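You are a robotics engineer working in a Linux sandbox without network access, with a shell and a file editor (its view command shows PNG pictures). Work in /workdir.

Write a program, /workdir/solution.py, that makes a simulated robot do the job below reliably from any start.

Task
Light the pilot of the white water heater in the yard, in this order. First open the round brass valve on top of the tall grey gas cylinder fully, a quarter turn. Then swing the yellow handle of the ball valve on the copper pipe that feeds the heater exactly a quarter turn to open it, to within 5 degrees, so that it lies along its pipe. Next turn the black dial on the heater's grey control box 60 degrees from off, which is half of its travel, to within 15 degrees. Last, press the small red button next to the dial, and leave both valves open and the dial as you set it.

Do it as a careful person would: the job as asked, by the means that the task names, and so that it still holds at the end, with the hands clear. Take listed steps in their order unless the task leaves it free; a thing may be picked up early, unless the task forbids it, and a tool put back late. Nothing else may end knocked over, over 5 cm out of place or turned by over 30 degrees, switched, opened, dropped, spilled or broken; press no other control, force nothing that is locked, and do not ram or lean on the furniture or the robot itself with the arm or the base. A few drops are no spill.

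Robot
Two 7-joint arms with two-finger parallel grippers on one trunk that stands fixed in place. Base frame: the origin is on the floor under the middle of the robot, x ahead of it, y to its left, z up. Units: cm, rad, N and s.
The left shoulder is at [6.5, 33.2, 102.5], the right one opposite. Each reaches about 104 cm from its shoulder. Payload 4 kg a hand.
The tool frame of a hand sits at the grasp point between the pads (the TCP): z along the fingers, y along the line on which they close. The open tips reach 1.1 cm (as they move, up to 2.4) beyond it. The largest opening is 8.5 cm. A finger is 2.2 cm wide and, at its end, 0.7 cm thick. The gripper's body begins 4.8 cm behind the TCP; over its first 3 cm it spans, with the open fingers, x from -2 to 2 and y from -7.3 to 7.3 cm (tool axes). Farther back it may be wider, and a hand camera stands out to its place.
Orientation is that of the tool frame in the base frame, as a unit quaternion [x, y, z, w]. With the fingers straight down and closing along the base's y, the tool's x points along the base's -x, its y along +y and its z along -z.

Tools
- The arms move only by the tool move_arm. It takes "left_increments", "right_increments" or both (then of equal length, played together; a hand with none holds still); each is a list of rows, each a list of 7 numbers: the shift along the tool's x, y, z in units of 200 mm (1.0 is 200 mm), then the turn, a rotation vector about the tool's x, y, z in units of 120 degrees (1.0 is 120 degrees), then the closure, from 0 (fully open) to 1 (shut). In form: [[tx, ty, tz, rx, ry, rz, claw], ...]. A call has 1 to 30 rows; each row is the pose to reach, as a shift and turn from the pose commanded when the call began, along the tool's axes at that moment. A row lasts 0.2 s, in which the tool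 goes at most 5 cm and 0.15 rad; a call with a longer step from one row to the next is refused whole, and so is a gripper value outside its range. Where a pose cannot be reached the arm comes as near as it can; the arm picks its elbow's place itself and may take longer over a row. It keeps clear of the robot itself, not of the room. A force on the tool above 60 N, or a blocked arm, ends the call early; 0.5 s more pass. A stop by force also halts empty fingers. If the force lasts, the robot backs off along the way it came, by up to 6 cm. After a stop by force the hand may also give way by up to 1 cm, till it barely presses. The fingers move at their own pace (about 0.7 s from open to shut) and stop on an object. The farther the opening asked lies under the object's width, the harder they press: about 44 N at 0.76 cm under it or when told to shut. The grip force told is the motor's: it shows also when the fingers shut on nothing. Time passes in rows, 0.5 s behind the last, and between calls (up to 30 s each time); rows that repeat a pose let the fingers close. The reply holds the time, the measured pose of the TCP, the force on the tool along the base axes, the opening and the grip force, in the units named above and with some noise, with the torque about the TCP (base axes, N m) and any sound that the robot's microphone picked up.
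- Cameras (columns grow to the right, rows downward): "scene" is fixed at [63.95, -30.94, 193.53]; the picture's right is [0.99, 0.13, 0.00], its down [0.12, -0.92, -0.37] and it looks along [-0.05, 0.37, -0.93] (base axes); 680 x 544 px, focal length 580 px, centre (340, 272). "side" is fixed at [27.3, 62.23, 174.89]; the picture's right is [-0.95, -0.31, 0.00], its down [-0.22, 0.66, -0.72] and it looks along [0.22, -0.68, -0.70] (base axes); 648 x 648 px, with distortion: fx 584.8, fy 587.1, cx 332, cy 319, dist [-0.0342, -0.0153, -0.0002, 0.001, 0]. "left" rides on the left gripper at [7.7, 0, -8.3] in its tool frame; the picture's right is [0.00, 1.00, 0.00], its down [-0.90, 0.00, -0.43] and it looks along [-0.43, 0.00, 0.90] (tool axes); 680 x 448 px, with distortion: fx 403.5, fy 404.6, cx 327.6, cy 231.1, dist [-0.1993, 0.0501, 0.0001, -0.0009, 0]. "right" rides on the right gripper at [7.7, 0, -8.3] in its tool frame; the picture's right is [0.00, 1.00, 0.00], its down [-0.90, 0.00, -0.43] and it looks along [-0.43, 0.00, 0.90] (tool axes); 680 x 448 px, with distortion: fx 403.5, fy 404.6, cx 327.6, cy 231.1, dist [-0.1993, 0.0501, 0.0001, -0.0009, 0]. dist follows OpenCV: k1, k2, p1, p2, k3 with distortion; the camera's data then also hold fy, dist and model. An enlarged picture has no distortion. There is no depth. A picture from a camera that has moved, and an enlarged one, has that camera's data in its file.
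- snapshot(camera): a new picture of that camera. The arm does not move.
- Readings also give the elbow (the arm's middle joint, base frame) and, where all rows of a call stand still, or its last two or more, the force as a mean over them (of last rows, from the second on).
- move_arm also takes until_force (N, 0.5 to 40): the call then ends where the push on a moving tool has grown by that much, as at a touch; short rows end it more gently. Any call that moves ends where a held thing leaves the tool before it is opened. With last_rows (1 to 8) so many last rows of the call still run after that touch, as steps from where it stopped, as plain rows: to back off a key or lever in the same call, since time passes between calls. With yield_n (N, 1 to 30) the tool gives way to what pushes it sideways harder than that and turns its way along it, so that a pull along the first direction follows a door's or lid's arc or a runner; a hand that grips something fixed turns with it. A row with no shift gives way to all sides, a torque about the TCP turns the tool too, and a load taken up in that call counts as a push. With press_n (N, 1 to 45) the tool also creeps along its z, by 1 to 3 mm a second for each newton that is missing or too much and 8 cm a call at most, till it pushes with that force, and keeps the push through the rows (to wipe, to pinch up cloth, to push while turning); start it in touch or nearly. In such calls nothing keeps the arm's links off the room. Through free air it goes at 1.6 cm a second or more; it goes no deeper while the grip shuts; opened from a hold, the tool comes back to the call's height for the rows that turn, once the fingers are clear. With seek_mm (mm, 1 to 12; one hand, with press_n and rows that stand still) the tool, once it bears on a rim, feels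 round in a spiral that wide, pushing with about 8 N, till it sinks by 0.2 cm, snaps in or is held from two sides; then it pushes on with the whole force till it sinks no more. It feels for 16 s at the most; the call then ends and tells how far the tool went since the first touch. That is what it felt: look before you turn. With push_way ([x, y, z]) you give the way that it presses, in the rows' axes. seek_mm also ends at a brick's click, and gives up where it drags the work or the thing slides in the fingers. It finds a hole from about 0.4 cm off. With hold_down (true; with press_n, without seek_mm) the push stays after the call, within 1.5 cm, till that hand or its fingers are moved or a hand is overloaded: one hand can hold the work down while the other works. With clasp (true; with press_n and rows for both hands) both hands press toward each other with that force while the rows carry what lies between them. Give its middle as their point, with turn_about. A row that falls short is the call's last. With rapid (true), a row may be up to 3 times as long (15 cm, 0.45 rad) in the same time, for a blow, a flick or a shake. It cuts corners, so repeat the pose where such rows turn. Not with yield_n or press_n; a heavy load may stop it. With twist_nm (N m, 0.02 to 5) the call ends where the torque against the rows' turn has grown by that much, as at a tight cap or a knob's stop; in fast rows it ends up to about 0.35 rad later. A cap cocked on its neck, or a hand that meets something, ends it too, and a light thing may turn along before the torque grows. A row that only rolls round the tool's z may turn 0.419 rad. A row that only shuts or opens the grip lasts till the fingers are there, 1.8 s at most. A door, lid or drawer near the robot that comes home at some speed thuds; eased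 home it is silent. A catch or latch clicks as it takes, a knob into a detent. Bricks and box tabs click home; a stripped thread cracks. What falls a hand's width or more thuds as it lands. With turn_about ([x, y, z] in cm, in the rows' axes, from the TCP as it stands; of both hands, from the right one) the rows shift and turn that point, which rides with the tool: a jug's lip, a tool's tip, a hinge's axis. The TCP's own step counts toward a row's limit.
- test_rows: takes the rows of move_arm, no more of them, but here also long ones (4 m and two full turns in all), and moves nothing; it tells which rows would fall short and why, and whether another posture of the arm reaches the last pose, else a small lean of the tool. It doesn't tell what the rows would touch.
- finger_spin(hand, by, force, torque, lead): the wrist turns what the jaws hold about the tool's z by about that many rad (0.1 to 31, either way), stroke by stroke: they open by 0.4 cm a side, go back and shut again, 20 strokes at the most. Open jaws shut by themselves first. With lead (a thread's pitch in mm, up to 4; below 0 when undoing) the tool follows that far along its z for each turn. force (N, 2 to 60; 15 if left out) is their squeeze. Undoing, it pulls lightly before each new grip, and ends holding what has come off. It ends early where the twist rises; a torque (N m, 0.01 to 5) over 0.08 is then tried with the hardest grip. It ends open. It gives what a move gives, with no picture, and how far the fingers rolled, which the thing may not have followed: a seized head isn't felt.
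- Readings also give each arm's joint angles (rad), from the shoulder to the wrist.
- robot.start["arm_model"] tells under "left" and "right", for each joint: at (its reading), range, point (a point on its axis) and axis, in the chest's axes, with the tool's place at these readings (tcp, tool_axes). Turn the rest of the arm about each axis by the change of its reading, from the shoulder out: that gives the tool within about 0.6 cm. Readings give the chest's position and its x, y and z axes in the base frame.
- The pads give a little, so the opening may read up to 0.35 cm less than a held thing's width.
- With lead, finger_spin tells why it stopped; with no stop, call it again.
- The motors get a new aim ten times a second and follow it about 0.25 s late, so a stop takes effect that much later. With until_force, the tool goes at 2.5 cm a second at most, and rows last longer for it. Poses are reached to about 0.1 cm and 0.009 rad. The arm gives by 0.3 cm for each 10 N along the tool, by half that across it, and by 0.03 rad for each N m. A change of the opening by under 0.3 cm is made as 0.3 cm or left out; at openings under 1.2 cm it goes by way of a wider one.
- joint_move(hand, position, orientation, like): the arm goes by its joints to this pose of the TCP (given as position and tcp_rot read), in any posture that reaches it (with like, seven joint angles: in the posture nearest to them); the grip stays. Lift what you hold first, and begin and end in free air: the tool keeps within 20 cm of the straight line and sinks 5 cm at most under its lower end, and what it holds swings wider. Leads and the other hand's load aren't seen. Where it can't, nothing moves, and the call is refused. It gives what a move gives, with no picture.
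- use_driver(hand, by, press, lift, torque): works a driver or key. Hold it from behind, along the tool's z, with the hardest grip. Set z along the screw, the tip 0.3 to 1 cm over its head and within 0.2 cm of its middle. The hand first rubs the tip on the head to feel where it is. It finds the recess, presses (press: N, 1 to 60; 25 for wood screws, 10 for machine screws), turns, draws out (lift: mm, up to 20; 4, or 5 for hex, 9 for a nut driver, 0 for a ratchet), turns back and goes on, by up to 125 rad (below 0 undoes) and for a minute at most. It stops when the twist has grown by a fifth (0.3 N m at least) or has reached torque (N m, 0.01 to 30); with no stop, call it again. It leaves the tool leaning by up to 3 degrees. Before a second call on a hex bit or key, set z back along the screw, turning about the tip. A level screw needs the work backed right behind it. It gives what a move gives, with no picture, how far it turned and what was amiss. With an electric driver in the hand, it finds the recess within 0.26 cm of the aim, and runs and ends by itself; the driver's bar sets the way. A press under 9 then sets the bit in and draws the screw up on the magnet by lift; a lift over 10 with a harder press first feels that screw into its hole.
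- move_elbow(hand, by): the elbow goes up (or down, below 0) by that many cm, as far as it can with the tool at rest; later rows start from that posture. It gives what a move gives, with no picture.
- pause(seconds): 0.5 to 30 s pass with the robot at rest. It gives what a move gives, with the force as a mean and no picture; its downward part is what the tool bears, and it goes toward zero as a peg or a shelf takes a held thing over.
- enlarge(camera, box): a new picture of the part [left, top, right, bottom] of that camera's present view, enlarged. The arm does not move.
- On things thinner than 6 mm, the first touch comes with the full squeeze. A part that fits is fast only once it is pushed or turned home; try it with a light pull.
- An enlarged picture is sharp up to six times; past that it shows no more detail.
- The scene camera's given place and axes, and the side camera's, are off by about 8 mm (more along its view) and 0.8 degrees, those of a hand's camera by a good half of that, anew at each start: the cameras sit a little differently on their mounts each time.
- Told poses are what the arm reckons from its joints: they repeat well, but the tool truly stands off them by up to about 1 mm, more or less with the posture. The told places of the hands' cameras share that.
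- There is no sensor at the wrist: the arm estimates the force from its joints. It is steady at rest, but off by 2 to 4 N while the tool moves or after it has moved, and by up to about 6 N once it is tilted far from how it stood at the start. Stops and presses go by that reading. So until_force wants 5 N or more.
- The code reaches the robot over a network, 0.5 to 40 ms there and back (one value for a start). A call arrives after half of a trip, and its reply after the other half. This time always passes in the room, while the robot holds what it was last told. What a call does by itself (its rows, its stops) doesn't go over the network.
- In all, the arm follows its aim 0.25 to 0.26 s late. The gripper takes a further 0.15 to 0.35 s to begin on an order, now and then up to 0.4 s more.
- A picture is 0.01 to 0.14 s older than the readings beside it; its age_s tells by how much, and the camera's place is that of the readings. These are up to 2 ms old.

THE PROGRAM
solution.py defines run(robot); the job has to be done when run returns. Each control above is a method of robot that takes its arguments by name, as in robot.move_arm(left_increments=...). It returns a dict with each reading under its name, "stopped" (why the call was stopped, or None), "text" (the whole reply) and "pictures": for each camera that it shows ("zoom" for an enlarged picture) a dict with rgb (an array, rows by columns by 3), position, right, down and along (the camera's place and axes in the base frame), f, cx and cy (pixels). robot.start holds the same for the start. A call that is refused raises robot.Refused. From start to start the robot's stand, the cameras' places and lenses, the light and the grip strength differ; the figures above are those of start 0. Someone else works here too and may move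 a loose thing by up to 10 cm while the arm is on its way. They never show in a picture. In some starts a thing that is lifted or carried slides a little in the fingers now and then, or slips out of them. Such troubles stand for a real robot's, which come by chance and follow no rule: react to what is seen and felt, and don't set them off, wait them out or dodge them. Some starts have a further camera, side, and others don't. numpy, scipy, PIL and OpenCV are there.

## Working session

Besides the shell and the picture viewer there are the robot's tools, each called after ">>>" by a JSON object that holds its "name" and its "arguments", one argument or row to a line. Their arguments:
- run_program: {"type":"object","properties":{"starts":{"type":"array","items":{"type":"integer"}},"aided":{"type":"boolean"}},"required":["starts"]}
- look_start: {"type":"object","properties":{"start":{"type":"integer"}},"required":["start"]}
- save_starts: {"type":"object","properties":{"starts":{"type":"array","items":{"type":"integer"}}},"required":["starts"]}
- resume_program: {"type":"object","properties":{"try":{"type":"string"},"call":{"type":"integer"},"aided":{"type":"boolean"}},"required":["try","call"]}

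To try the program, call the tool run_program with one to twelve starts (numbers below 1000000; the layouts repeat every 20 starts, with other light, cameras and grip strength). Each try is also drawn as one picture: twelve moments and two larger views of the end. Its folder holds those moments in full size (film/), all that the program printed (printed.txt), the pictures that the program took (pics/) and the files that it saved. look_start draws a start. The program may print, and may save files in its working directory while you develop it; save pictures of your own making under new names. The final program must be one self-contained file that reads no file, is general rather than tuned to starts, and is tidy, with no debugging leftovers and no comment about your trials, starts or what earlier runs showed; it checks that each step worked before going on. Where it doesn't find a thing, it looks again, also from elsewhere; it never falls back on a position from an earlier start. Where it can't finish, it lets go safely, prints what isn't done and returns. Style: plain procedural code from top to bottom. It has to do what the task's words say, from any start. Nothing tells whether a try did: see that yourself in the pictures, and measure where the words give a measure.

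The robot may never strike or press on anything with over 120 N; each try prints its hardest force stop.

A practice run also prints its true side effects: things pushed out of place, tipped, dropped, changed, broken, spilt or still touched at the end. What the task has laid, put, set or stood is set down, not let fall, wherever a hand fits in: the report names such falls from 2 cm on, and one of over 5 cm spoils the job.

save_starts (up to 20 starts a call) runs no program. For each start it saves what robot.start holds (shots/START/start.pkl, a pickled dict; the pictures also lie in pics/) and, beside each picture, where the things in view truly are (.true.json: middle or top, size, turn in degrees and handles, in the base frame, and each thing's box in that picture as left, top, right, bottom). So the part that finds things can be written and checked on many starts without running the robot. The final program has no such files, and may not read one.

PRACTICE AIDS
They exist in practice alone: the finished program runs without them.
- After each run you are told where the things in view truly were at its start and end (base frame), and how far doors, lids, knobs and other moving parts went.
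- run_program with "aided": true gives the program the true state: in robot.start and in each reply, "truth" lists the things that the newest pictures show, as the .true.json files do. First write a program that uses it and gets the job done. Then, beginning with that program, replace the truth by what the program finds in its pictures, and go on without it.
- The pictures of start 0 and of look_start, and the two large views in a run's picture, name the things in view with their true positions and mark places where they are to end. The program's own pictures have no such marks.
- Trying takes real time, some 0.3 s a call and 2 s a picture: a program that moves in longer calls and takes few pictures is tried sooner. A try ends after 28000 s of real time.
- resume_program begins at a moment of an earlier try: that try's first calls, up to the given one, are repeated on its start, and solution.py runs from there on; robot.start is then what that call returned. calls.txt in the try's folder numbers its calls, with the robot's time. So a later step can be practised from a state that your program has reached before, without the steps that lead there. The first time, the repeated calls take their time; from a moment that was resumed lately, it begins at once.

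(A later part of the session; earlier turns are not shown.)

```bash
cd /workdir; python3 -c "
import pickle,json,numpy as np
from PIL import Image
for i in range(20):
    s=pickle.load(open(f'shots/{i}/start.pkl','rb'))
    t=json.load(open(f'shots/{i}/pics/000_scene.true.json'))
    print(i,list(s['pictures']),s['left_position'],s['right_position'],s['left_tcp_rot'],s['right_tcp_rot'],s['chest position'])
    for c in s['pictures']:
        p=s['pictures'][c]
        print('    ',c,p['rgb'].shape,p['position'],p['along'],p['f'], [x['name'][-5:] for x in json.load(open(f'shots/{i}/pics/000_{c}.true.json'))['things'] if 'box' in x])
    for x in t['things']: print('      ',x['name'],x['centre'],x['handles'],x['axis'],x.get('pivot'),x['now'],x['shut_open'])
for c in ['scene','left','right']:
  for k in range(2):
    W=Image.new('RGB',(4*480,3*384))
    for j in range(10):
        i=k*10+j
        im=Image.open(f'shots/{i}/pics/000_{c}.png').convert('RGB'); im.thumbnail((480,384))
        W.paste(im,((j%4)*480,(j//4)*384))
    W.save(f'/tmp/m_{c}{k}.png')
"
```

```text
0 ['scene', 'right', 'left', 'side'] [29.31, 23.64, 123.06] [37.5, -2.61, 123.02] [0.0, 1.0, 0.0, 0.0] [-0.001, 1.0, 0.001, 0.001] [-0.0, 0.02, 102.48]
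     scene (544, 680, 3) [ 63.95 -30.94 193.53] [-0.0488  0.3667 -0.929 ] 580.3 ['valve', ' cock', ' dial', 'utton']
     right (448, 680, 3) [ 29.81  -2.55 131.29] [ 0.4329  0.0023 -0.9014] 403.5 [' cock', ' dial', 'utton']
     left (448, 680, 3) [ 21.56  23.68 131.32] [ 4.314e-01  3.000e-04 -9.021e-01] 403.5 [' cock', ' dial', 'utton']
     side (648, 648, 3) [ 27.3   62.23 174.89] [ 0.2205 -0.6808 -0.6985] 584.8 ['valve', ' cock', ' dial', 'utton']
       gas cylinder valve [82.0, -25.0, 108.0] [[82.0, -25.0, 108.0]] [0.0, 0.0, 1.0] [82.0, -25.0, 107.0] 0.0 [0.0, 90.0]
       water heater gas cock [58.9, 4.5, 70.0] [[58.8, 2.5, 70.0]] [-1.0, 0.0, 0.0] [62.0, 8.0, 70.0] -0.0 [0.0, 90.0]
       water heater dial [58.0, 34.5, 95.0] [[57.3, 34.5, 95.0]] [1.0, 0.0, 0.0] [59.0, 34.5, 95.0] -0.0 [0.0, 120.0]
       pilot button [58.4, 30.2, 89.5] [[58.0, 30.2, 89.5]] [1.0, 0.0, 0.0] None -0.0 [0.0, 0.4]
1 ['scene', 'right', 'left', 'side'] [32.1, 19.62, 123.0] [37.29, -4.81, 125.23] [0.0, 1.0, 0.0, 0.0] [0.0, 1.0, 0.0, 0.0] [0.01, -0.01, 102.49]
     scene (544, 680, 3) [ 51.    28.73 195.71] [ 0.0024 -0.3773 -0.9261] 521.1 ['valve', ' cock', ' dial', 'utton']
     right (448, 680, 3) [ 29.6   -4.89 133.53] [ 4.307e-01  3.000e-04 -9.026e-01] 403.5 [' cock', ' dial', 'utton']
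     left (448, 680, 3) [ 24.48  19.59 131.25] [ 4.300e-01  6.000e-04 -9.028e-01] 403.5 [' cock', ' dial', 'utton']
     side (648, 648, 3) [ 41.81 -76.22 165.81] [ 0.203   0.7615 -0.6156] 571.3 ['valve', ' cock', ' dial', 'utton']
       gas cylinder valve [82.0, -30.0, 108.0] [[82.0, -30.0, 108.0]] [0.0, 0.0, 1.0] [82.0, -30.0, 107.0] 0.0 [0.0, 90.0]
       water heater gas cock [58.9, -0.5, 70.0] [[58.8, -2.5, 70.0]] [-1.0, 0.0, 0.0] [62.0, 3.0, 70.0] -0.0 [0.0, 90.0]
       water heater dial [58.0, 29.5, 95.0] [[57.3, 29.5, 95.0]] [1.0, 0.0, 0.0] [59.0, 29.5, 95.0] -0.0 [0.0, 120.0]
       pilot button [58.4, 25.2, 89.5] [[58.0, 25.2, 89.5]] [1.0, 0.0, 0.0] None -0.0 [0.0, 0.4]
2 ['scene', 'right', 'left', 'side'] [32.38, 32.68, 122.97] [38.29, -46.38, 123.0] [0.0, 1.0, 0.001, 0.0] [0.0, 1.0, 0.0, 0.0] [-0.0, 0.02, 102.49]
     scene (544, 680, 3) [ 53.32 -33.99 191.35] [ 0.0755  0.4335 -0.898 ] 611.1 ['valve', ' cock', ' dial', 'utton']
     right (448, 680, 3) [ 30.54 -46.34 131.33] [ 4.297e-01  4.000e-04 -9.029e-01] 403.5 [' cock']
     left (448, 680, 3) [ 24.63  32.66 131.21] [ 0.4294  0.0015 -0.9032] 403.5 [' cock', ' dial', 'utton']
     side (648, 648, 3) [ 53.54  60.84 170.69] [-0.061  -0.6559 -0.7524] 535.8 ['valve', ' cock', ' dial', 'utton']
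       gas cylinder valve [82.0, -20.0, 108.0] [[82.0, -20.0, 108.0]] [0.0, 0.0, 1.0] [82.0, -20.0, 107.0] 0.0 [0.0, 90.0]
       water heater gas cock [58.9, 9.5, 70.0] [[58.8, 7.5, 70.0]] [-1.0, 0.0, 0.0] [62.0, 13.0, 70.0] -0.0 [0.0, 90.0]
       water heater dial [58.0, 39.5, 95.0] [[57.3, 39.5, 95.0]] [1.0, 0.0, 0.0] [59.0, 39.5, 95.0] -0.0 [0.0, 120.0]
       pilot button [58.4, 35.2, 89.5] [[58.0, 35.2, 89.5]] [1.0, 0.0, 0.0] None -0.0 [0.0, 0.4]
3 ['scene', 'right', 'left', 'side'] [29.51, 23.28, 123.0] [48.83, -53.57, 123.08] [0.0, 1.0, 0.0, 0.0] [0.0, 1.0, -0.001, 0.001] [0.01, -0.01, 102.48]
     scene (544, 680, 3) [ 40.1  -13.23 196.91] [ 0.0761  0.0342 -0.9965] 470.7 ['valve', ' cock', ' dial', 'utton']
     right (448, 680, 3) [ 41.11 -53.66 131.34] [ 0.433  -0.0015 -0.9014] 403.5 [' cock']
     left (448, 680, 3) [ 21.92  23.23 131.24] [ 4.311e-01  5.000e-04 -9.023e-01] 403.5 [' cock', ' dial', 'utton']
     side (648, 648, 3) [ 65.44 -68.29 174.01] [-0.0918  0.6468 -0.7571] 625.8 ['valve', ' cock', ' dial', 'utton']
       gas cylinder valve [77.0, -25.0, 108.0] [[77.0, -25.0, 108.0]] [0.0, 0.0, 1.0] [77.0, -25.0, 107.0] 0.0 [0.0, 90.0]
       water heater gas cock [53.9, 4.5, 70.0] [[53.8, 2.5, 70.0]] [-1.0, 0.0, 0.0] [57.0, 8.0, 70.0] -0.0 [0.0, 90.0]
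       water heater dial [53.0, 34.5, 95.0] [[52.3, 34.5, 95.0]] [1.0, 0.0, 0.0] [54.0, 34.5, 95.0] -0.0 [0.0, 120.0]
       pilot button [53.4, 30.2, 89.5] [[53.0, 30.2, 89.5]] [1.0, 0.0, 0.0] None -0.0 [0.0, 0.4]
4 ['scene', 'right', 'left', 'side'] [30.4, 22.13, 125.07] [48.28, -54.66, 122.99] [0.001, 1.0, 0.0, 0.0] [0.0, 1.0, 0.0, 0.001] [0.0, 0.0, 102.47]
     scene (544, 680, 3) [ 21.92 -50.07 223.15] [ 0.2698  0.4035 -0.8743] 747.3 ['valve', ' cock', ' dial', 'utton']
     right (448, 680, 3) [ 40.66 -54.7  131.29] [ 4.314e-01  4.000e-04 -9.022e-01] 403.5 [' cock']
     left (448, 680, 3) [ 22.79  22.18 133.32] [ 4.302e-01  6.000e-04 -9.028e-01] 403.5 [' cock', ' dial', 'utton']
     side (648, 648, 3) [ 46.68  62.34 164.12] [-0.0062 -0.7369 -0.676 ] 541.2 ['valve', ' cock', ' dial', 'utton']
       gas cylinder valve [82.0, -25.0, 108.0] [[82.0, -25.0, 108.0]] [0.0, 0.0, 1.0] [82.0, -25.0, 107.0] 0.0 [0.0, 90.0]
       water heater gas cock [58.9, 4.5, 70.0] [[58.8, 2.5, 70.0]] [-1.0, 0.0, 0.0] [62.0, 8.0, 70.0] -0.0 [0.0, 90.0]
       water heater dial [58.0, 34.5, 95.0] [[57.3, 34.5, 95.0]] [1.0, 0.0, 0.0] [59.0, 34.5, 95.0] -0.0 [0.0, 120.0]
       pilot button [58.4, 30.2, 89.5] [[58.0, 30.2, 89.5]] [1.0, 0.0, 0.0] None -0.0 [0.0, 0.4]
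5 ['scene', 'right', 'left', 'side'] [30.21, 22.44, 123.01] [35.63, -51.62, 123.01] [0.0, 1.0, 0.0, 0.0] [0.0, 1.0, 0.0, 0.0] [0.01, 0.0, 102.48]
     scene (544, 680, 3) [ 60.58 -28.33 194.6 ] [-0.1253  0.1274 -0.9839] 387.5 ['valve', ' cock', ' dial']
     right (448, 680, 3) [ 27.97 -51.69 131.33] [ 4.301e-01  1.000e-04 -9.028e-01] 403.5 [' cock']
     left (448, 680, 3) [ 22.59  22.43 131.25] [ 4.299e-01  3.000e-04 -9.028e-01] 403.5 [' cock', ' dial', 'utton']
     side (648, 648, 3) [ 76.22 -86.79 203.88] [-0.2237  0.6303 -0.7434] 851.1 ['valve', ' cock', ' dial', 'utton']
       gas cylinder valve [82.0, -30.0, 108.0] [[82.0, -30.0, 108.0]] [0.0, 0.0, 1.0] [82.0, -30.0, 107.0] 0.0 [0.0, 90.0]
       water heater gas cock [58.9, -0.5, 70.0] [[58.8, -2.5, 70.0]] [-1.0, 0.0, 0.0] [62.0, 3.0, 70.0] -0.0 [0.0, 90.0]
       water heater dial [58.0, 29.5, 95.0] [[57.3, 29.5, 95.0]] [1.0, 0.0, 0.0] [59.0, 29.5, 95.0] -0.0 [0.0, 120.0]
       pilot button [58.4, 25.2, 89.5] [[58.0, 25.2, 89.5]] [1.0, 0.0, 0.0] None -0.0 [0.0, 0.4]
6 ['scene', 'right', 'left', 'side'] [35.35, 29.41, 122.98] [38.31, -46.35, 123.03] [0.0, 1.0, 0.0, 0.0] [-0.001, 1.0, -0.002, 0.0] [-0.02, -0.01, 102.49]
     scene (544, 680, 3) [ 36.77  -7.58 195.2 ] [ 0.2079  0.1205 -0.9707] 525.7 ['valve', ' cock', ' dial', 'utton']
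     right (448, 680, 3) [ 30.7  -46.38 131.34] [ 0.432  -0.0015 -0.9019] 403.5 [' cock']
     left (448, 680, 3) [ 27.74  29.43 131.23] [ 4.313e-01 -3.000e-04 -9.022e-01] 403.5 [' cock', ' dial', 'utton']
     side (648, 648, 3) [ 57.89 -67.94 170.23] [ 0.0098  0.7048 -0.7093] 629.5 ['valve', ' cock', ' dial', 'utton']
       gas cylinder valve [82.0, -20.0, 108.0] [[82.0, -20.0, 108.0]] [0.0, 0.0, 1.0] [82.0, -20.0, 107.0] 0.0 [0.0, 90.0]
       water heater gas cock [58.9, 9.5, 70.0] [[58.8, 7.5, 70.0]] [-1.0, 0.0, 0.0] [62.0, 13.0, 70.0] -0.0 [0.0, 90.0]
       water heater dial [58.0, 39.5, 95.0] [[57.3, 39.5, 95.0]] [1.0, 0.0, 0.0] [59.0, 39.5, 95.0] -0.0 [0.0, 120.0]
       pilot button [58.4, 35.2, 89.5] [[58.0, 35.2, 89.5]] [1.0, 0.0, 0.0] None -0.0 [0.0, 0.4]
7 ['scene', 'right', 'left', 'side'] [32.11, 32.93, 123.03] [48.85, -53.54, 123.03] [0.0, 1.0, 0.0, 0.0] [0.0, 1.0, 0.0, 0.001] [0.0, 0.02, 102.47]
     scene (544, 680, 3) [ 22.33  -4.6  193.88] [ 0.3137 -0.0518 -0.9481] 437.2 ['valve', ' cock', ' dial', 'utton']
     right (448, 680, 3) [ 41.18 -53.62 131.34] [ 4.315e-01 -6.000e-04 -9.020e-01] 403.5 ['valve', ' cock']
     left (448, 680, 3) [ 24.48  32.92 131.28] [ 4.305e-01 -9.000e-04 -9.026e-01] 403.5 [' cock', ' dial', 'utton']
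     side (648, 648, 3) [ 57.44 -74.51 170.12] [-0.0127  0.7842 -0.6204] 734.2 ['valve', ' cock', ' dial', 'utton']
       gas cylinder valve [77.0, -25.0, 108.0] [[77.0, -25.0, 108.0]] [0.0, 0.0, 1.0] [77.0, -25.0, 107.0] 0.0 [0.0, 90.0]
       water heater gas cock [53.9, 4.5, 70.0] [[53.8, 2.5, 70.0]] [-1.0, 0.0, 0.0] [57.0, 8.0, 70.0] -0.0 [0.0, 90.0]
       water heater dial [53.0, 34.5, 95.0] [[52.3, 34.5, 95.0]] [1.0, 0.0, 0.0] [54.0, 34.5, 95.0] -0.0 [0.0, 120.0]
       pilot button [53.4, 30.2, 89.5] [[53.0, 30.2, 89.5]] [1.0, 0.0, 0.0] None -0.0 [0.0, 0.4]
8 ['scene', 'right', 'left', 'side'] [33.69, 31.26, 123.0] [48.28, -54.66, 123.0] [0.001, 1.0, 0.0, 0.0] [0.0, 1.0, 0.0, 0.0] [0.0, 0.0, 102.48]
     scene (544, 680, 3) [ 40.11 -26.92 195.87] [ 0.2033  0.307  -0.9297] 521.2 ['valve', ' cock', ' dial', 'utton']
     right (448, 680, 3) [ 40.6  -54.75 131.32] [ 4.305e-01 -2.000e-04 -9.026e-01] 403.5 [' cock']
     left (448, 680, 3) [ 26.09  31.24 131.25] [ 4.309e-01  6.000e-04 -9.024e-01] 403.5 [' cock', ' dial', 'utton']
     side (648, 648, 3) [ 60.63 -84.97 208.85] [-0.0197  0.6681 -0.7438] 851.1 ['valve', ' cock', ' dial', 'utton']
       gas cylinder valve [82.0, -25.0, 108.0] [[82.0, -25.0, 108.0]] [0.0, 0.0, 1.0] [82.0, -25.0, 107.0] 0.0 [0.0, 90.0]
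       water heater gas cock [58.9, 4.5, 70.0] [[58.8, 2.5, 70.0]] [-1.0, 0.0, 0.0] [62.0, 8.0, 70.0] -0.0 [0.0, 90.0]
       water heater dial [58.0, 34.5, 95.0] [[57.3, 34.5, 95.0]] [1.0, 0.0, 0.0] [59.0, 34.5, 95.0] -0.0 [0.0, 120.0]
       pilot button [58.4, 30.2, 89.5] [[58.0, 30.2, 89.5]] [1.0, 0.0, 0.0] None -0.0 [0.0, 0.4]
9 ['scene', 'right', 'left', 'side'] [29.19, 23.7, 123.0] [35.58, -51.7, 122.99] [0.001, 1.0, 0.0, 0.0] [0.002, 1.0, 0.0, -0.001] [-0.02, 0.02, 102.5]
     scene (544, 680, 3) [ 23.36 -32.27 189.85] [ 0.3376  0.3003 -0.8921] 501.1 ['valve', ' cock', ' dial', 'utton']
     right (448, 680, 3) [ 27.82 -51.6  131.29] [ 4.281e-01 -4.000e-04 -9.037e-01] 403.5 [' cock']
     left (448, 680, 3) [ 21.42  23.69 131.24] [ 4.305e-01 -1.000e-04 -9.026e-01] 403.5 [' cock', ' dial', 'utton']
     side (648, 648, 3) [ 51.27 -88.83 205.42] [ 0.0558  0.6808 -0.7303] 851.1 ['valve', ' cock', ' dial', 'utton']
       gas cylinder valve [82.0, -30.0, 108.0] [[82.0, -30.0, 108.0]] [0.0, 0.0, 1.0] [82.0, -30.0, 107.0] 0.0 [0.0, 90.0]
       water heater gas cock [58.9, -0.5, 70.0] [[58.8, -2.5, 70.0]] [-1.0, 0.0, 0.0] [62.0, 3.0, 70.0] -0.0 [0.0, 90.0]
       water heater dial [58.0, 29.5, 95.0] [[57.3, 29.5, 95.0]] [1.0, 0.0, 0.0] [59.0, 29.5, 95.0] -0.0 [0.0, 120.0]
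       pilot button [58.4, 25.2, 89.5] [[58.0, 25.2, 89.5]] [1.0, 0.0, 0.0] None -0.0 [0.0, 0.4]
10 ['scene', 'right', 'left', 'side'] [28.47, 24.55, 127.87] [38.28, -46.36, 125.08] [0.0, 1.0, -0.001, 0.0] [0.0, 1.0, 0.0, 0.0] [0.02, -0.01, 102.47]
     scene (544, 680, 3) [ 61.1   -8.23 196.79] [-0.045   0.1374 -0.9895] 474.6 ['valve', ' cock', ' dial', 'utton']
     right (448, 680, 3) [ 30.53 -46.39 133.38] [ 0.4305 -0.0014 -0.9026] 403.5 [' cock']
     left (448, 680, 3) [ 20.76  24.51 136.11] [ 0.4307 -0.002  -0.9025] 403.5 [' cock', ' dial', 'utton']
     side (648, 648, 3) [ 58.28 -83.93 151.37] [-0.0266  0.8929 -0.4495] 629.0 ['valve', ' cock', ' dial', 'utton']
       gas cylinder valve [82.0, -20.0, 108.0] [[82.0, -20.0, 108.0]] [0.0, 0.0, 1.0] [82.0, -20.0, 107.0] 0.0 [0.0, 90.0]
       water heater gas cock [58.9, 9.5, 70.0] [[58.8, 7.5, 70.0]] [-1.0, 0.0, 0.0] [62.0, 13.0, 70.0] -0.0 [0.0, 90.0]
       water heater dial [58.0, 39.5, 95.0] [[57.3, 39.5, 95.0]] [1.0, 0.0, 0.0] [59.0, 39.5, 95.0] -0.0 [0.0, 120.0]
       pilot button [58.4, 35.2, 89.5] [[58.0, 35.2, 89.5]] [1.0, 0.0, 0.0] None -0.0 [0.0, 0.4]
11 ['scene', 'right', 'left', 'side'] [29.69, 23.04, 122.98] [37.42, -3.69, 123.0] [0.001, 1.0, 0.001, -0.001] [0.0, 1.0, 0.0, 0.0] [0.02, -0.0, 102.47]
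     scene (544, 680, 3) [ 34.84  17.81 197.83] [ 0.1842 -0.1934 -0.9637] 393.1 ['valve', ' cock', ' dial', 'utton']
     right (448, 680, 3) [ 29.86  -3.69 131.31] [ 0.4299 -0.001  -0.9029] 403.5 [' cock', ' dial', 'utton']
     left (448, 680, 3) [ 22.07  23.07 131.24] [ 4.286e-01 -1.000e-04 -9.035e-01] 403.5 [' cock', ' dial', 'utton']
     side (648, 648, 3) [ 62.31 -67.62 168.82] [-0.0602  0.7573 -0.6503] 733.3 ['valve', ' cock', ' dial', 'utton']
       gas cylinder valve [77.0, -25.0, 108.0] [[77.0, -25.0, 108.0]] [0.0, 0.0, 1.0] [77.0, -25.0, 107.0] 0.0 [0.0, 90.0]
       water heater gas cock [53.9, 4.5, 70.0] [[53.8, 2.5, 70.0]] [-1.0, 0.0, 0.0] [57.0, 8.0, 70.0] -0.0 [0.0, 90.0]
       water heater dial [53.0, 34.5, 95.0] [[52.3, 34.5, 95.0]] [1.0, 0.0, 0.0] [54.0, 34.5, 95.0] -0.0 [0.0, 120.0]
       pilot button [53.4, 30.2, 89.5] [[53.0, 30.2, 89.5]] [1.0, 0.0, 0.0] None -0.0 [0.0, 0.4]
12 ['scene', 'right', 'left', 'side'] [35.18, 29.55, 123.01] [48.28, -54.69, 122.9] [0.0, 1.0, 0.0, 0.0] [-0.001, 1.0, 0.0, -0.001] [-0.02, 0.01, 102.47]
     scene (544, 680, 3) [ 62.15 -14.53 197.36] [-0.1202  0.0236 -0.9925] 441.7 ['valve', ' cock', ' dial', 'utton']
     right (448, 680, 3) [ 40.67 -54.69 131.23] [ 4.288e-01  5.000e-04 -9.034e-01] 403.5 [' cock']
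     left (448, 680, 3) [ 27.55  29.59 131.26] [ 0.4298  0.     -0.903 ] 403.5 [' cock', ' dial', 'utton']
     side (648, 648, 3) [ 66.55 -75.11 170.5 ] [-0.0591  0.7118 -0.6999] 671.0 ['valve', ' cock', ' dial', 'utton']
       gas cylinder valve [82.0, -25.0, 108.0] [[82.0, -25.0, 108.0]] [0.0, 0.0, 1.0] [82.0, -25.0, 107.0] 0.0 [0.0, 90.0]
       water heater gas cock [58.9, 4.5, 70.0] [[58.8, 2.5, 70.0]] [-1.0, 0.0, 0.0] [62.0, 8.0, 70.0] -0.0 [0.0, 90.0]
       water heater dial [58.0, 34.5, 95.0] [[57.3, 34.5, 95.0]] [1.0, 0.0, 0.0] [59.0, 34.5, 95.0] -0.0 [0.0, 120.0]
       pilot button [58.4, 30.2, 89.5] [[58.0, 30.2, 89.5]] [1.0, 0.0, 0.0] None -0.0 [0.0, 0.4]
13 ['scene', 'right', 'left', 'side'] [32.03, 19.85, 122.98] [35.58, -51.63, 122.99] [0.001, 1.0, 0.001, 0.0] [0.0, 1.0, 0.0, -0.001] [-0.0, -0.0, 102.49]
     scene (544, 680, 3) [ 27.11 -22.72 192.76] [ 0.3023  0.2039 -0.9312] 504.2 ['valve', ' cock', ' dial', 'utton']
     right (448, 680, 3) [ 27.97 -51.63 131.29] [ 4.301e-01 -7.000e-04 -9.028e-01] 403.5 [' cock']
     left (448, 680, 3) [ 24.3   19.88 131.18] [ 0.4313 -0.     -0.9022] 403.5 [' cock', ' dial', 'utton']
     side (648, 648, 3) [ 18.15  67.4  199.31] [ 0.2909 -0.6139 -0.7339] 740.0 ['valve', ' cock', ' dial', 'utton']
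       gas cylinder valve [82.0, -30.0, 108.0] [[82.0, -30.0, 108.0]] [0.0, 0.0, 1.0] [82.0, -30.0, 107.0] 0.0 [0.0, 90.0]
       water heater gas cock [58.9, -0.5, 70.0] [[58.8, -2.5, 70.0]] [-1.0, 0.0, 0.0] [62.0, 3.0, 70.0] -0.0 [0.0, 90.0]
       water heater dial [58.0, 29.5, 95.0] [[57.3, 29.5, 95.0]] [1.0, 0.0, 0.0] [59.0, 29.5, 95.0] -0.0 [0.0, 120.0]
       pilot button [58.4, 25.2, 89.5] [[58.0, 25.2, 89.5]] [1.0, 0.0, 0.0] None -0.0 [0.0, 0.4]
14 ['scene', 'right', 'left', 'side'] [34.68, 30.22, 123.0] [38.32, -46.28, 123.02] [0.0, 1.0, 0.0, 0.0] [-0.001, 1.0, 0.0, 0.0] [0.01, -0.01, 102.49]
     scene (544, 680, 3) [ 54.65 -26.23 229.43] [ 0.0163  0.2595 -0.9656] 747.3 ['valve', ' cock', ' dial', 'utton']
     right (448, 680, 3) [ 30.72 -46.3  131.32] [ 0.4306  0.0024 -0.9026] 403.5 [' cock']
     left (448, 680, 3) [ 27.02  30.26 131.25] [ 0.4304  0.0013 -0.9026] 403.5 [' cock', ' dial', 'utton']
     side (648, 648, 3) [ 58.04 -82.2  152.56] [-0.0188  0.8805 -0.4737] 625.9 ['valve', ' cock', ' dial', 'utton']
       gas cylinder valve [82.0, -20.0, 108.0] [[82.0, -20.0, 108.0]] [0.0, 0.0, 1.0] [82.0, -20.0, 107.0] 0.0 [0.0, 90.0]
       water heater gas cock [58.9, 9.5, 70.0] [[58.8, 7.5, 70.0]] [-1.0, 0.0, 0.0] [62.0, 13.0, 70.0] -0.0 [0.0, 90.0]
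       water heater dial [58.0, 39.5, 95.0] [[57.3, 39.5, 95.0]] [1.0, 0.0, 0.0] [59.0, 39.5, 95.0] -0.0 [0.0, 120.0]
       pilot button [58.4, 35.2, 89.5] [[58.0, 35.2, 89.5]] [1.0, 0.0, 0.0] None -0.0 [0.0, 0.4]
15 ['scene', 'right', 'left', 'side'] [31.81, 33.23, 125.92] [37.37, -4.48, 122.99] [0.0, 1.0, 0.0, 0.0] [0.0, 1.0, 0.001, 0.0] [-0.01, 0.0, 102.47]
     scene (544, 680, 3) [ 26.08   5.11 197.67] [ 0.278  -0.0578 -0.9588] 444.5 ['valve', ' cock', ' dial', 'utton']
     right (448, 680, 3) [ 29.68  -4.4  131.31] [ 0.4288  0.0014 -0.9034] 403.5 [' cock', ' dial', 'utton']
     left (448, 680, 3) [ 24.06  33.26 134.2 ] [ 4.303e-01  3.000e-04 -9.027e-01] 403.5 [' cock', ' dial', 'utton']
     side (648, 648, 3) [ 45.88 -95.58 192.03] [ 0.0609  0.7626 -0.644 ] 851.1 ['valve', ' cock', ' dial', 'utton']
       gas cylinder valve [77.0, -25.0, 108.0] [[77.0, -25.0, 108.0]] [0.0, 0.0, 1.0] [77.0, -25.0, 107.0] 0.0 [0.0, 90.0]
       water heater gas cock [53.9, 4.5, 70.0] [[53.8, 2.5, 70.0]] [-1.0, 0.0, 0.0] [57.0, 8.0, 70.0] -0.0 [0.0, 90.0]
       water heater dial [53.0, 34.5, 95.0] [[52.3, 34.5, 95.0]] [1.0, 0.0, 0.0] [54.0, 34.5, 95.0] -0.0 [0.0, 120.0]
       pilot button [53.4, 30.2, 89.5] [[53.0, 30.2, 89.5]] [1.0, 0.0, 0.0] None -0.0 [0.0, 0.4]
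16 ['scene', 'right', 'left', 'side'] [30.85, 34.03, 123.03] [38.33, -46.41, 122.99] [0.001, 1.0, 0.001, -0.001] [0.0, 1.0, -0.001, 0.0] [0.01, 0.03, 102.49]
     scene (544, 680, 3) [ 50.52 -32.13 191.96] [ 0.1046  0.4106 -0.9058] 583.0 ['valve', ' cock', ' dial', 'utton']
     right (448, 680, 3) [ 30.57 -46.43 131.31] [ 4.288e-01 -7.000e-04 -9.034e-01] 403.5 [' cock']
     left (448, 680, 3) [ 23.18  33.95 131.28] [ 0.4279  0.0018 -0.9038] 403.5 [' cock', ' dial', 'utton']
     side (648, 648, 3) [ 73.33 -87.31 197.77] [-0.1731  0.7015 -0.6913] 851.1 ['valve', ' cock', ' dial', 'utton']
       gas cylinder valve [82.0, -20.0, 108.0] [[82.0, -20.0, 108.0]] [0.0, 0.0, 1.0] [82.0, -20.0, 107.0] 0.0 [0.0, 90.0]
       water heater gas cock [58.9, 9.5, 70.0] [[58.8, 7.5, 70.0]] [-1.0, 0.0, 0.0] [62.0, 13.0, 70.0] -0.0 [0.0, 90.0]
       water heater dial [58.0, 39.5, 95.0] [[57.3, 39.5, 95.0]] [1.0, 0.0, 0.0] [59.0, 39.5, 95.0] -0.0 [0.0, 120.0]
       pilot button [58.4, 35.2, 89.5] [[58.0, 35.2, 89.5]] [1.0, 0.0, 0.0] None -0.0 [0.0, 0.4]
17 ['scene', 'right', 'left', 'side'] [29.16, 23.76, 122.96] [48.81, -53.46, 123.1] [0.001, 1.0, 0.001, 0.0] [0.0, 1.0, 0.0, 0.002] [0.02, -0.0, 102.47]
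     scene (544, 680, 3) [ 42.87 -16.59 196.86] [ 0.1121  0.1794 -0.9774] 504.0 ['valve', ' cock', ' dial', 'utton']
     right (448, 680, 3) [ 41.14 -53.38 131.35] [ 4.336e-01 -1.000e-04 -9.012e-01] 403.5 [' cock']
     left (448, 680, 3) [ 21.45  23.81 131.19] [ 4.307e-01  6.000e-04 -9.024e-01] 403.5 [' cock', ' dial', 'utton']
     side (648, 648, 3) [  6.85  56.59 156.74] [ 0.5332 -0.6349 -0.5592] 584.6 ['valve', ' cock', ' dial', 'utton']
       gas cylinder valve [77.0, -25.0, 108.0] [[77.0, -25.0, 108.0]] [0.0, 0.0, 1.0] [77.0, -25.0, 107.0] 0.0 [0.0, 90.0]
       water heater gas cock [53.9, 4.5, 70.0] [[53.8, 2.5, 70.0]] [-1.0, 0.0, 0.0] [57.0, 8.0, 70.0] -0.0 [0.0, 90.0]
       water heater dial [53.0, 34.5, 95.0] [[52.3, 34.5, 95.0]] [1.0, 0.0, 0.0] [54.0, 34.5, 95.0] -0.0 [0.0, 120.0]
       pilot button [53.4, 30.2, 89.5] [[53.0, 30.2, 89.5]] [1.0, 0.0, 0.0] None -0.0 [0.0, 0.4]
18 ['scene', 'right', 'left', 'side'] [27.45, 25.8, 125.69] [37.61, -0.6, 123.0] [-0.001, 1.0, 0.0, 0.001] [0.0, 1.0, 0.0, 0.0] [0.01, -0.01, 102.48]
     scene (544, 680, 3) [ 49.08  -9.36 199.28] [ 0.0343  0.0906 -0.9953] 537.8 ['valve', ' cock', ' dial', 'utton']
     right (448, 680, 3) [ 29.92  -0.68 131.33] [ 0.4286  0.0027 -0.9035] 403.5 [' cock', ' dial', 'utton']
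     left (448, 680, 3) [ 19.79  25.74 133.95] [ 0.4302  0.0035 -0.9027] 403.5 [' cock', ' dial', 'utton']
     side (648, 648, 3) [ 66.41 -67.15 168.19] [-0.1089  0.7521 -0.6499] 774.0 ['valve', ' cock', ' dial', 'utton']
       gas cylinder valve [77.0, -25.0, 108.0] [[77.0, -25.0, 108.0]] [0.0, 0.0, 1.0] [77.0, -25.0, 107.0] 0.0 [0.0, 90.0]
       water heater gas cock [53.9, 4.5, 70.0] [[53.8, 2.5, 70.0]] [-1.0, 0.0, 0.0] [57.0, 8.0, 70.0] -0.0 [0.0, 90.0]
       water heater dial [53.0, 34.5, 95.0] [[52.3, 34.5, 95.0]] [1.0, 0.0, 0.0] [54.0, 34.5, 95.0] -0.0 [0.0, 120.0]
       pilot button [53.4, 30.2, 89.5] [[53.0, 30.2, 89.5]] [1.0, 0.0, 0.0] None -0.0 [0.0, 0.4]
19 ['scene', 'right', 'left', 'side'] [31.94, 33.09, 122.99] [48.84, -53.53, 123.04] [0.0, 1.0, 0.0, 0.0] [0.0, 1.0, 0.0, 0.001] [-0.01, -0.01, 102.48]
     scene (544, 680, 3) [ 55.92   6.36 195.37] [-0.0608 -0.0984 -0.9933] 480.8 ['valve', ' cock', ' dial', 'utton']
     right (448, 680, 3) [ 41.23 -53.55 131.33] [ 4.320e-01  6.000e-04 -9.019e-01] 403.5 [' cock']
     left (448, 680, 3) [ 24.34  33.13 131.22] [ 0.4299  0.0017 -0.9029] 403.5 [' cock', ' dial', 'utton']
     side (648, 648, 3) [ 25.58  74.04 199.11] [ 0.1581 -0.6391 -0.7527] 732.0 ['valve', ' cock', ' dial', 'utton']
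       gas cylinder valve [77.0, -25.0, 108.0] [[77.0, -25.0, 108.0]] [0.0, 0.0, 1.0] [77.0, -25.0, 107.0] 0.0 [0.0, 90.0]
       water heater gas cock [53.9, 4.5, 70.0] [[53.8, 2.5, 70.0]] [-1.0, 0.0, 0.0] [57.0, 8.0, 70.0] -0.0 [0.0, 90.0]
       water heater dial [53.0, 34.5, 95.0] [[52.3, 34.5, 95.0]] [1.0, 0.0, 0.0] [54.0, 34.5, 95.0] -0.0 [0.0, 120.0]
       pilot button [53.4, 30.2, 89.5] [[53.0, 30.2, 89.5]] [1.0, 0.0, 0.0] None -0.0 [0.0, 0.4]
```

View /tmp/m_scene0.png

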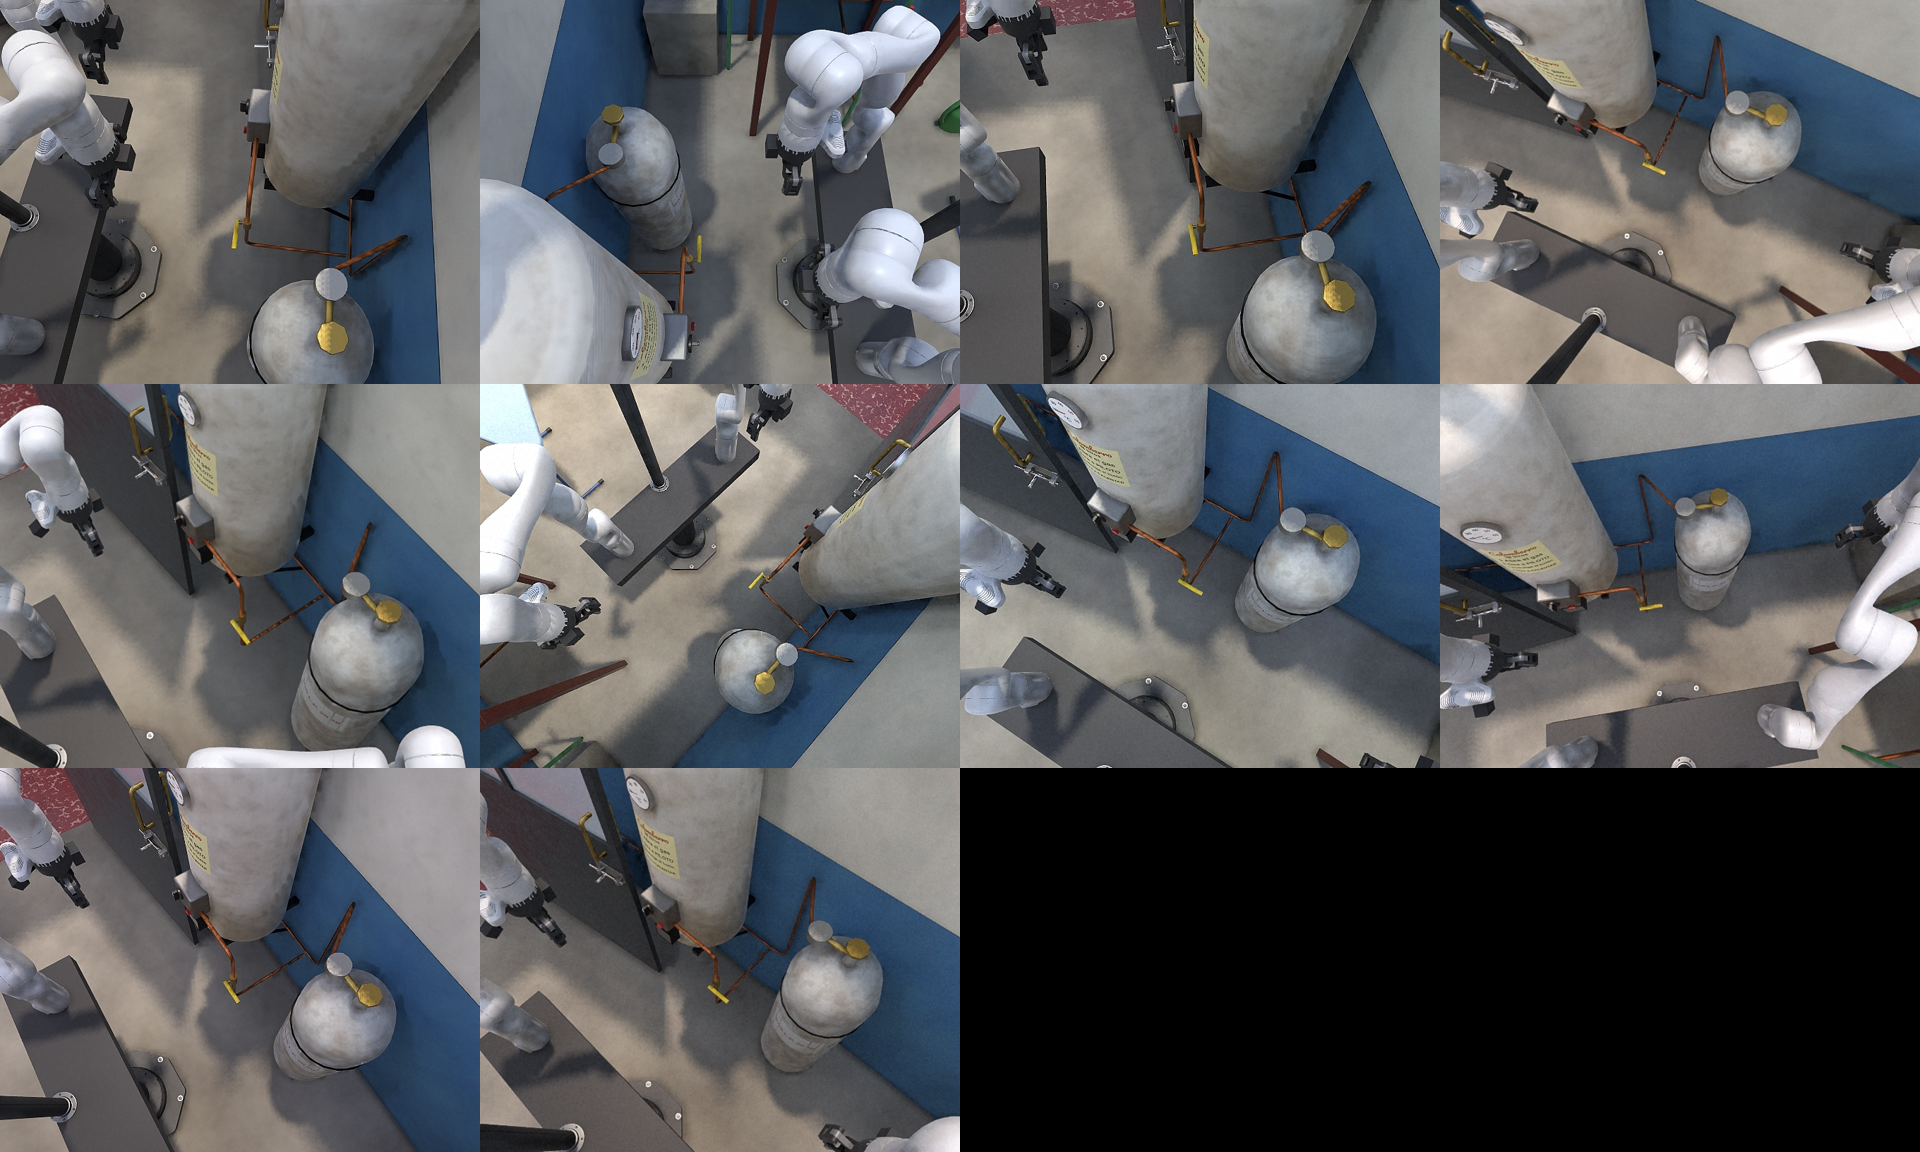

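View /tmp/m_left0.png

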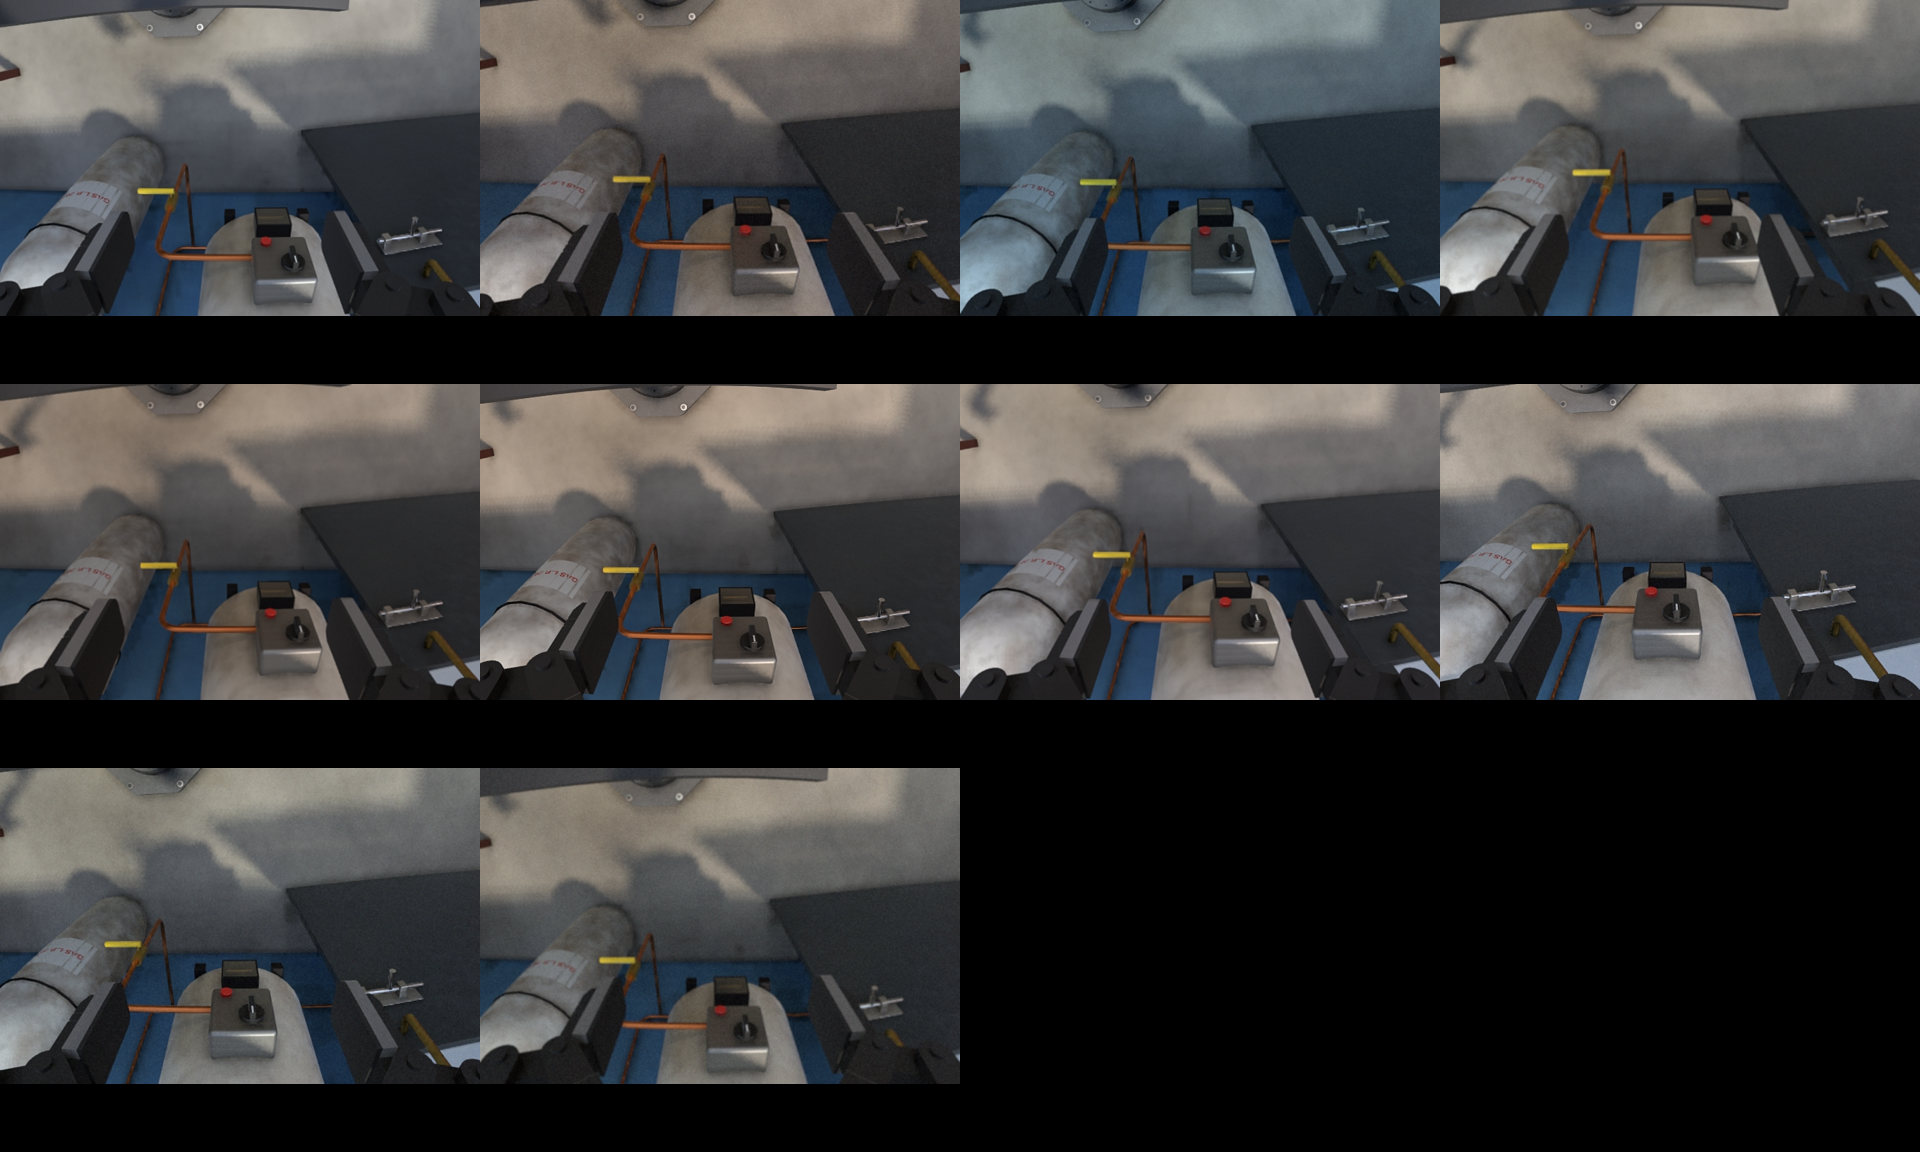

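```bash
cd /workdir; python3 -c "
from PIL import Image
W=Image.new('RGB',(3*600,2*600))
for j,i in enumerate([1,5,10,14,17,13]):
    im=Image.open(f'shots/{i}/pics/000_side.png').convert('RGB'); im.thumbnail((600,600))
    W.paste(im,((j%3)*600,(j//3)*600))
W.save('/tmp/m_side.png')
"
```

```text
(no output)
```

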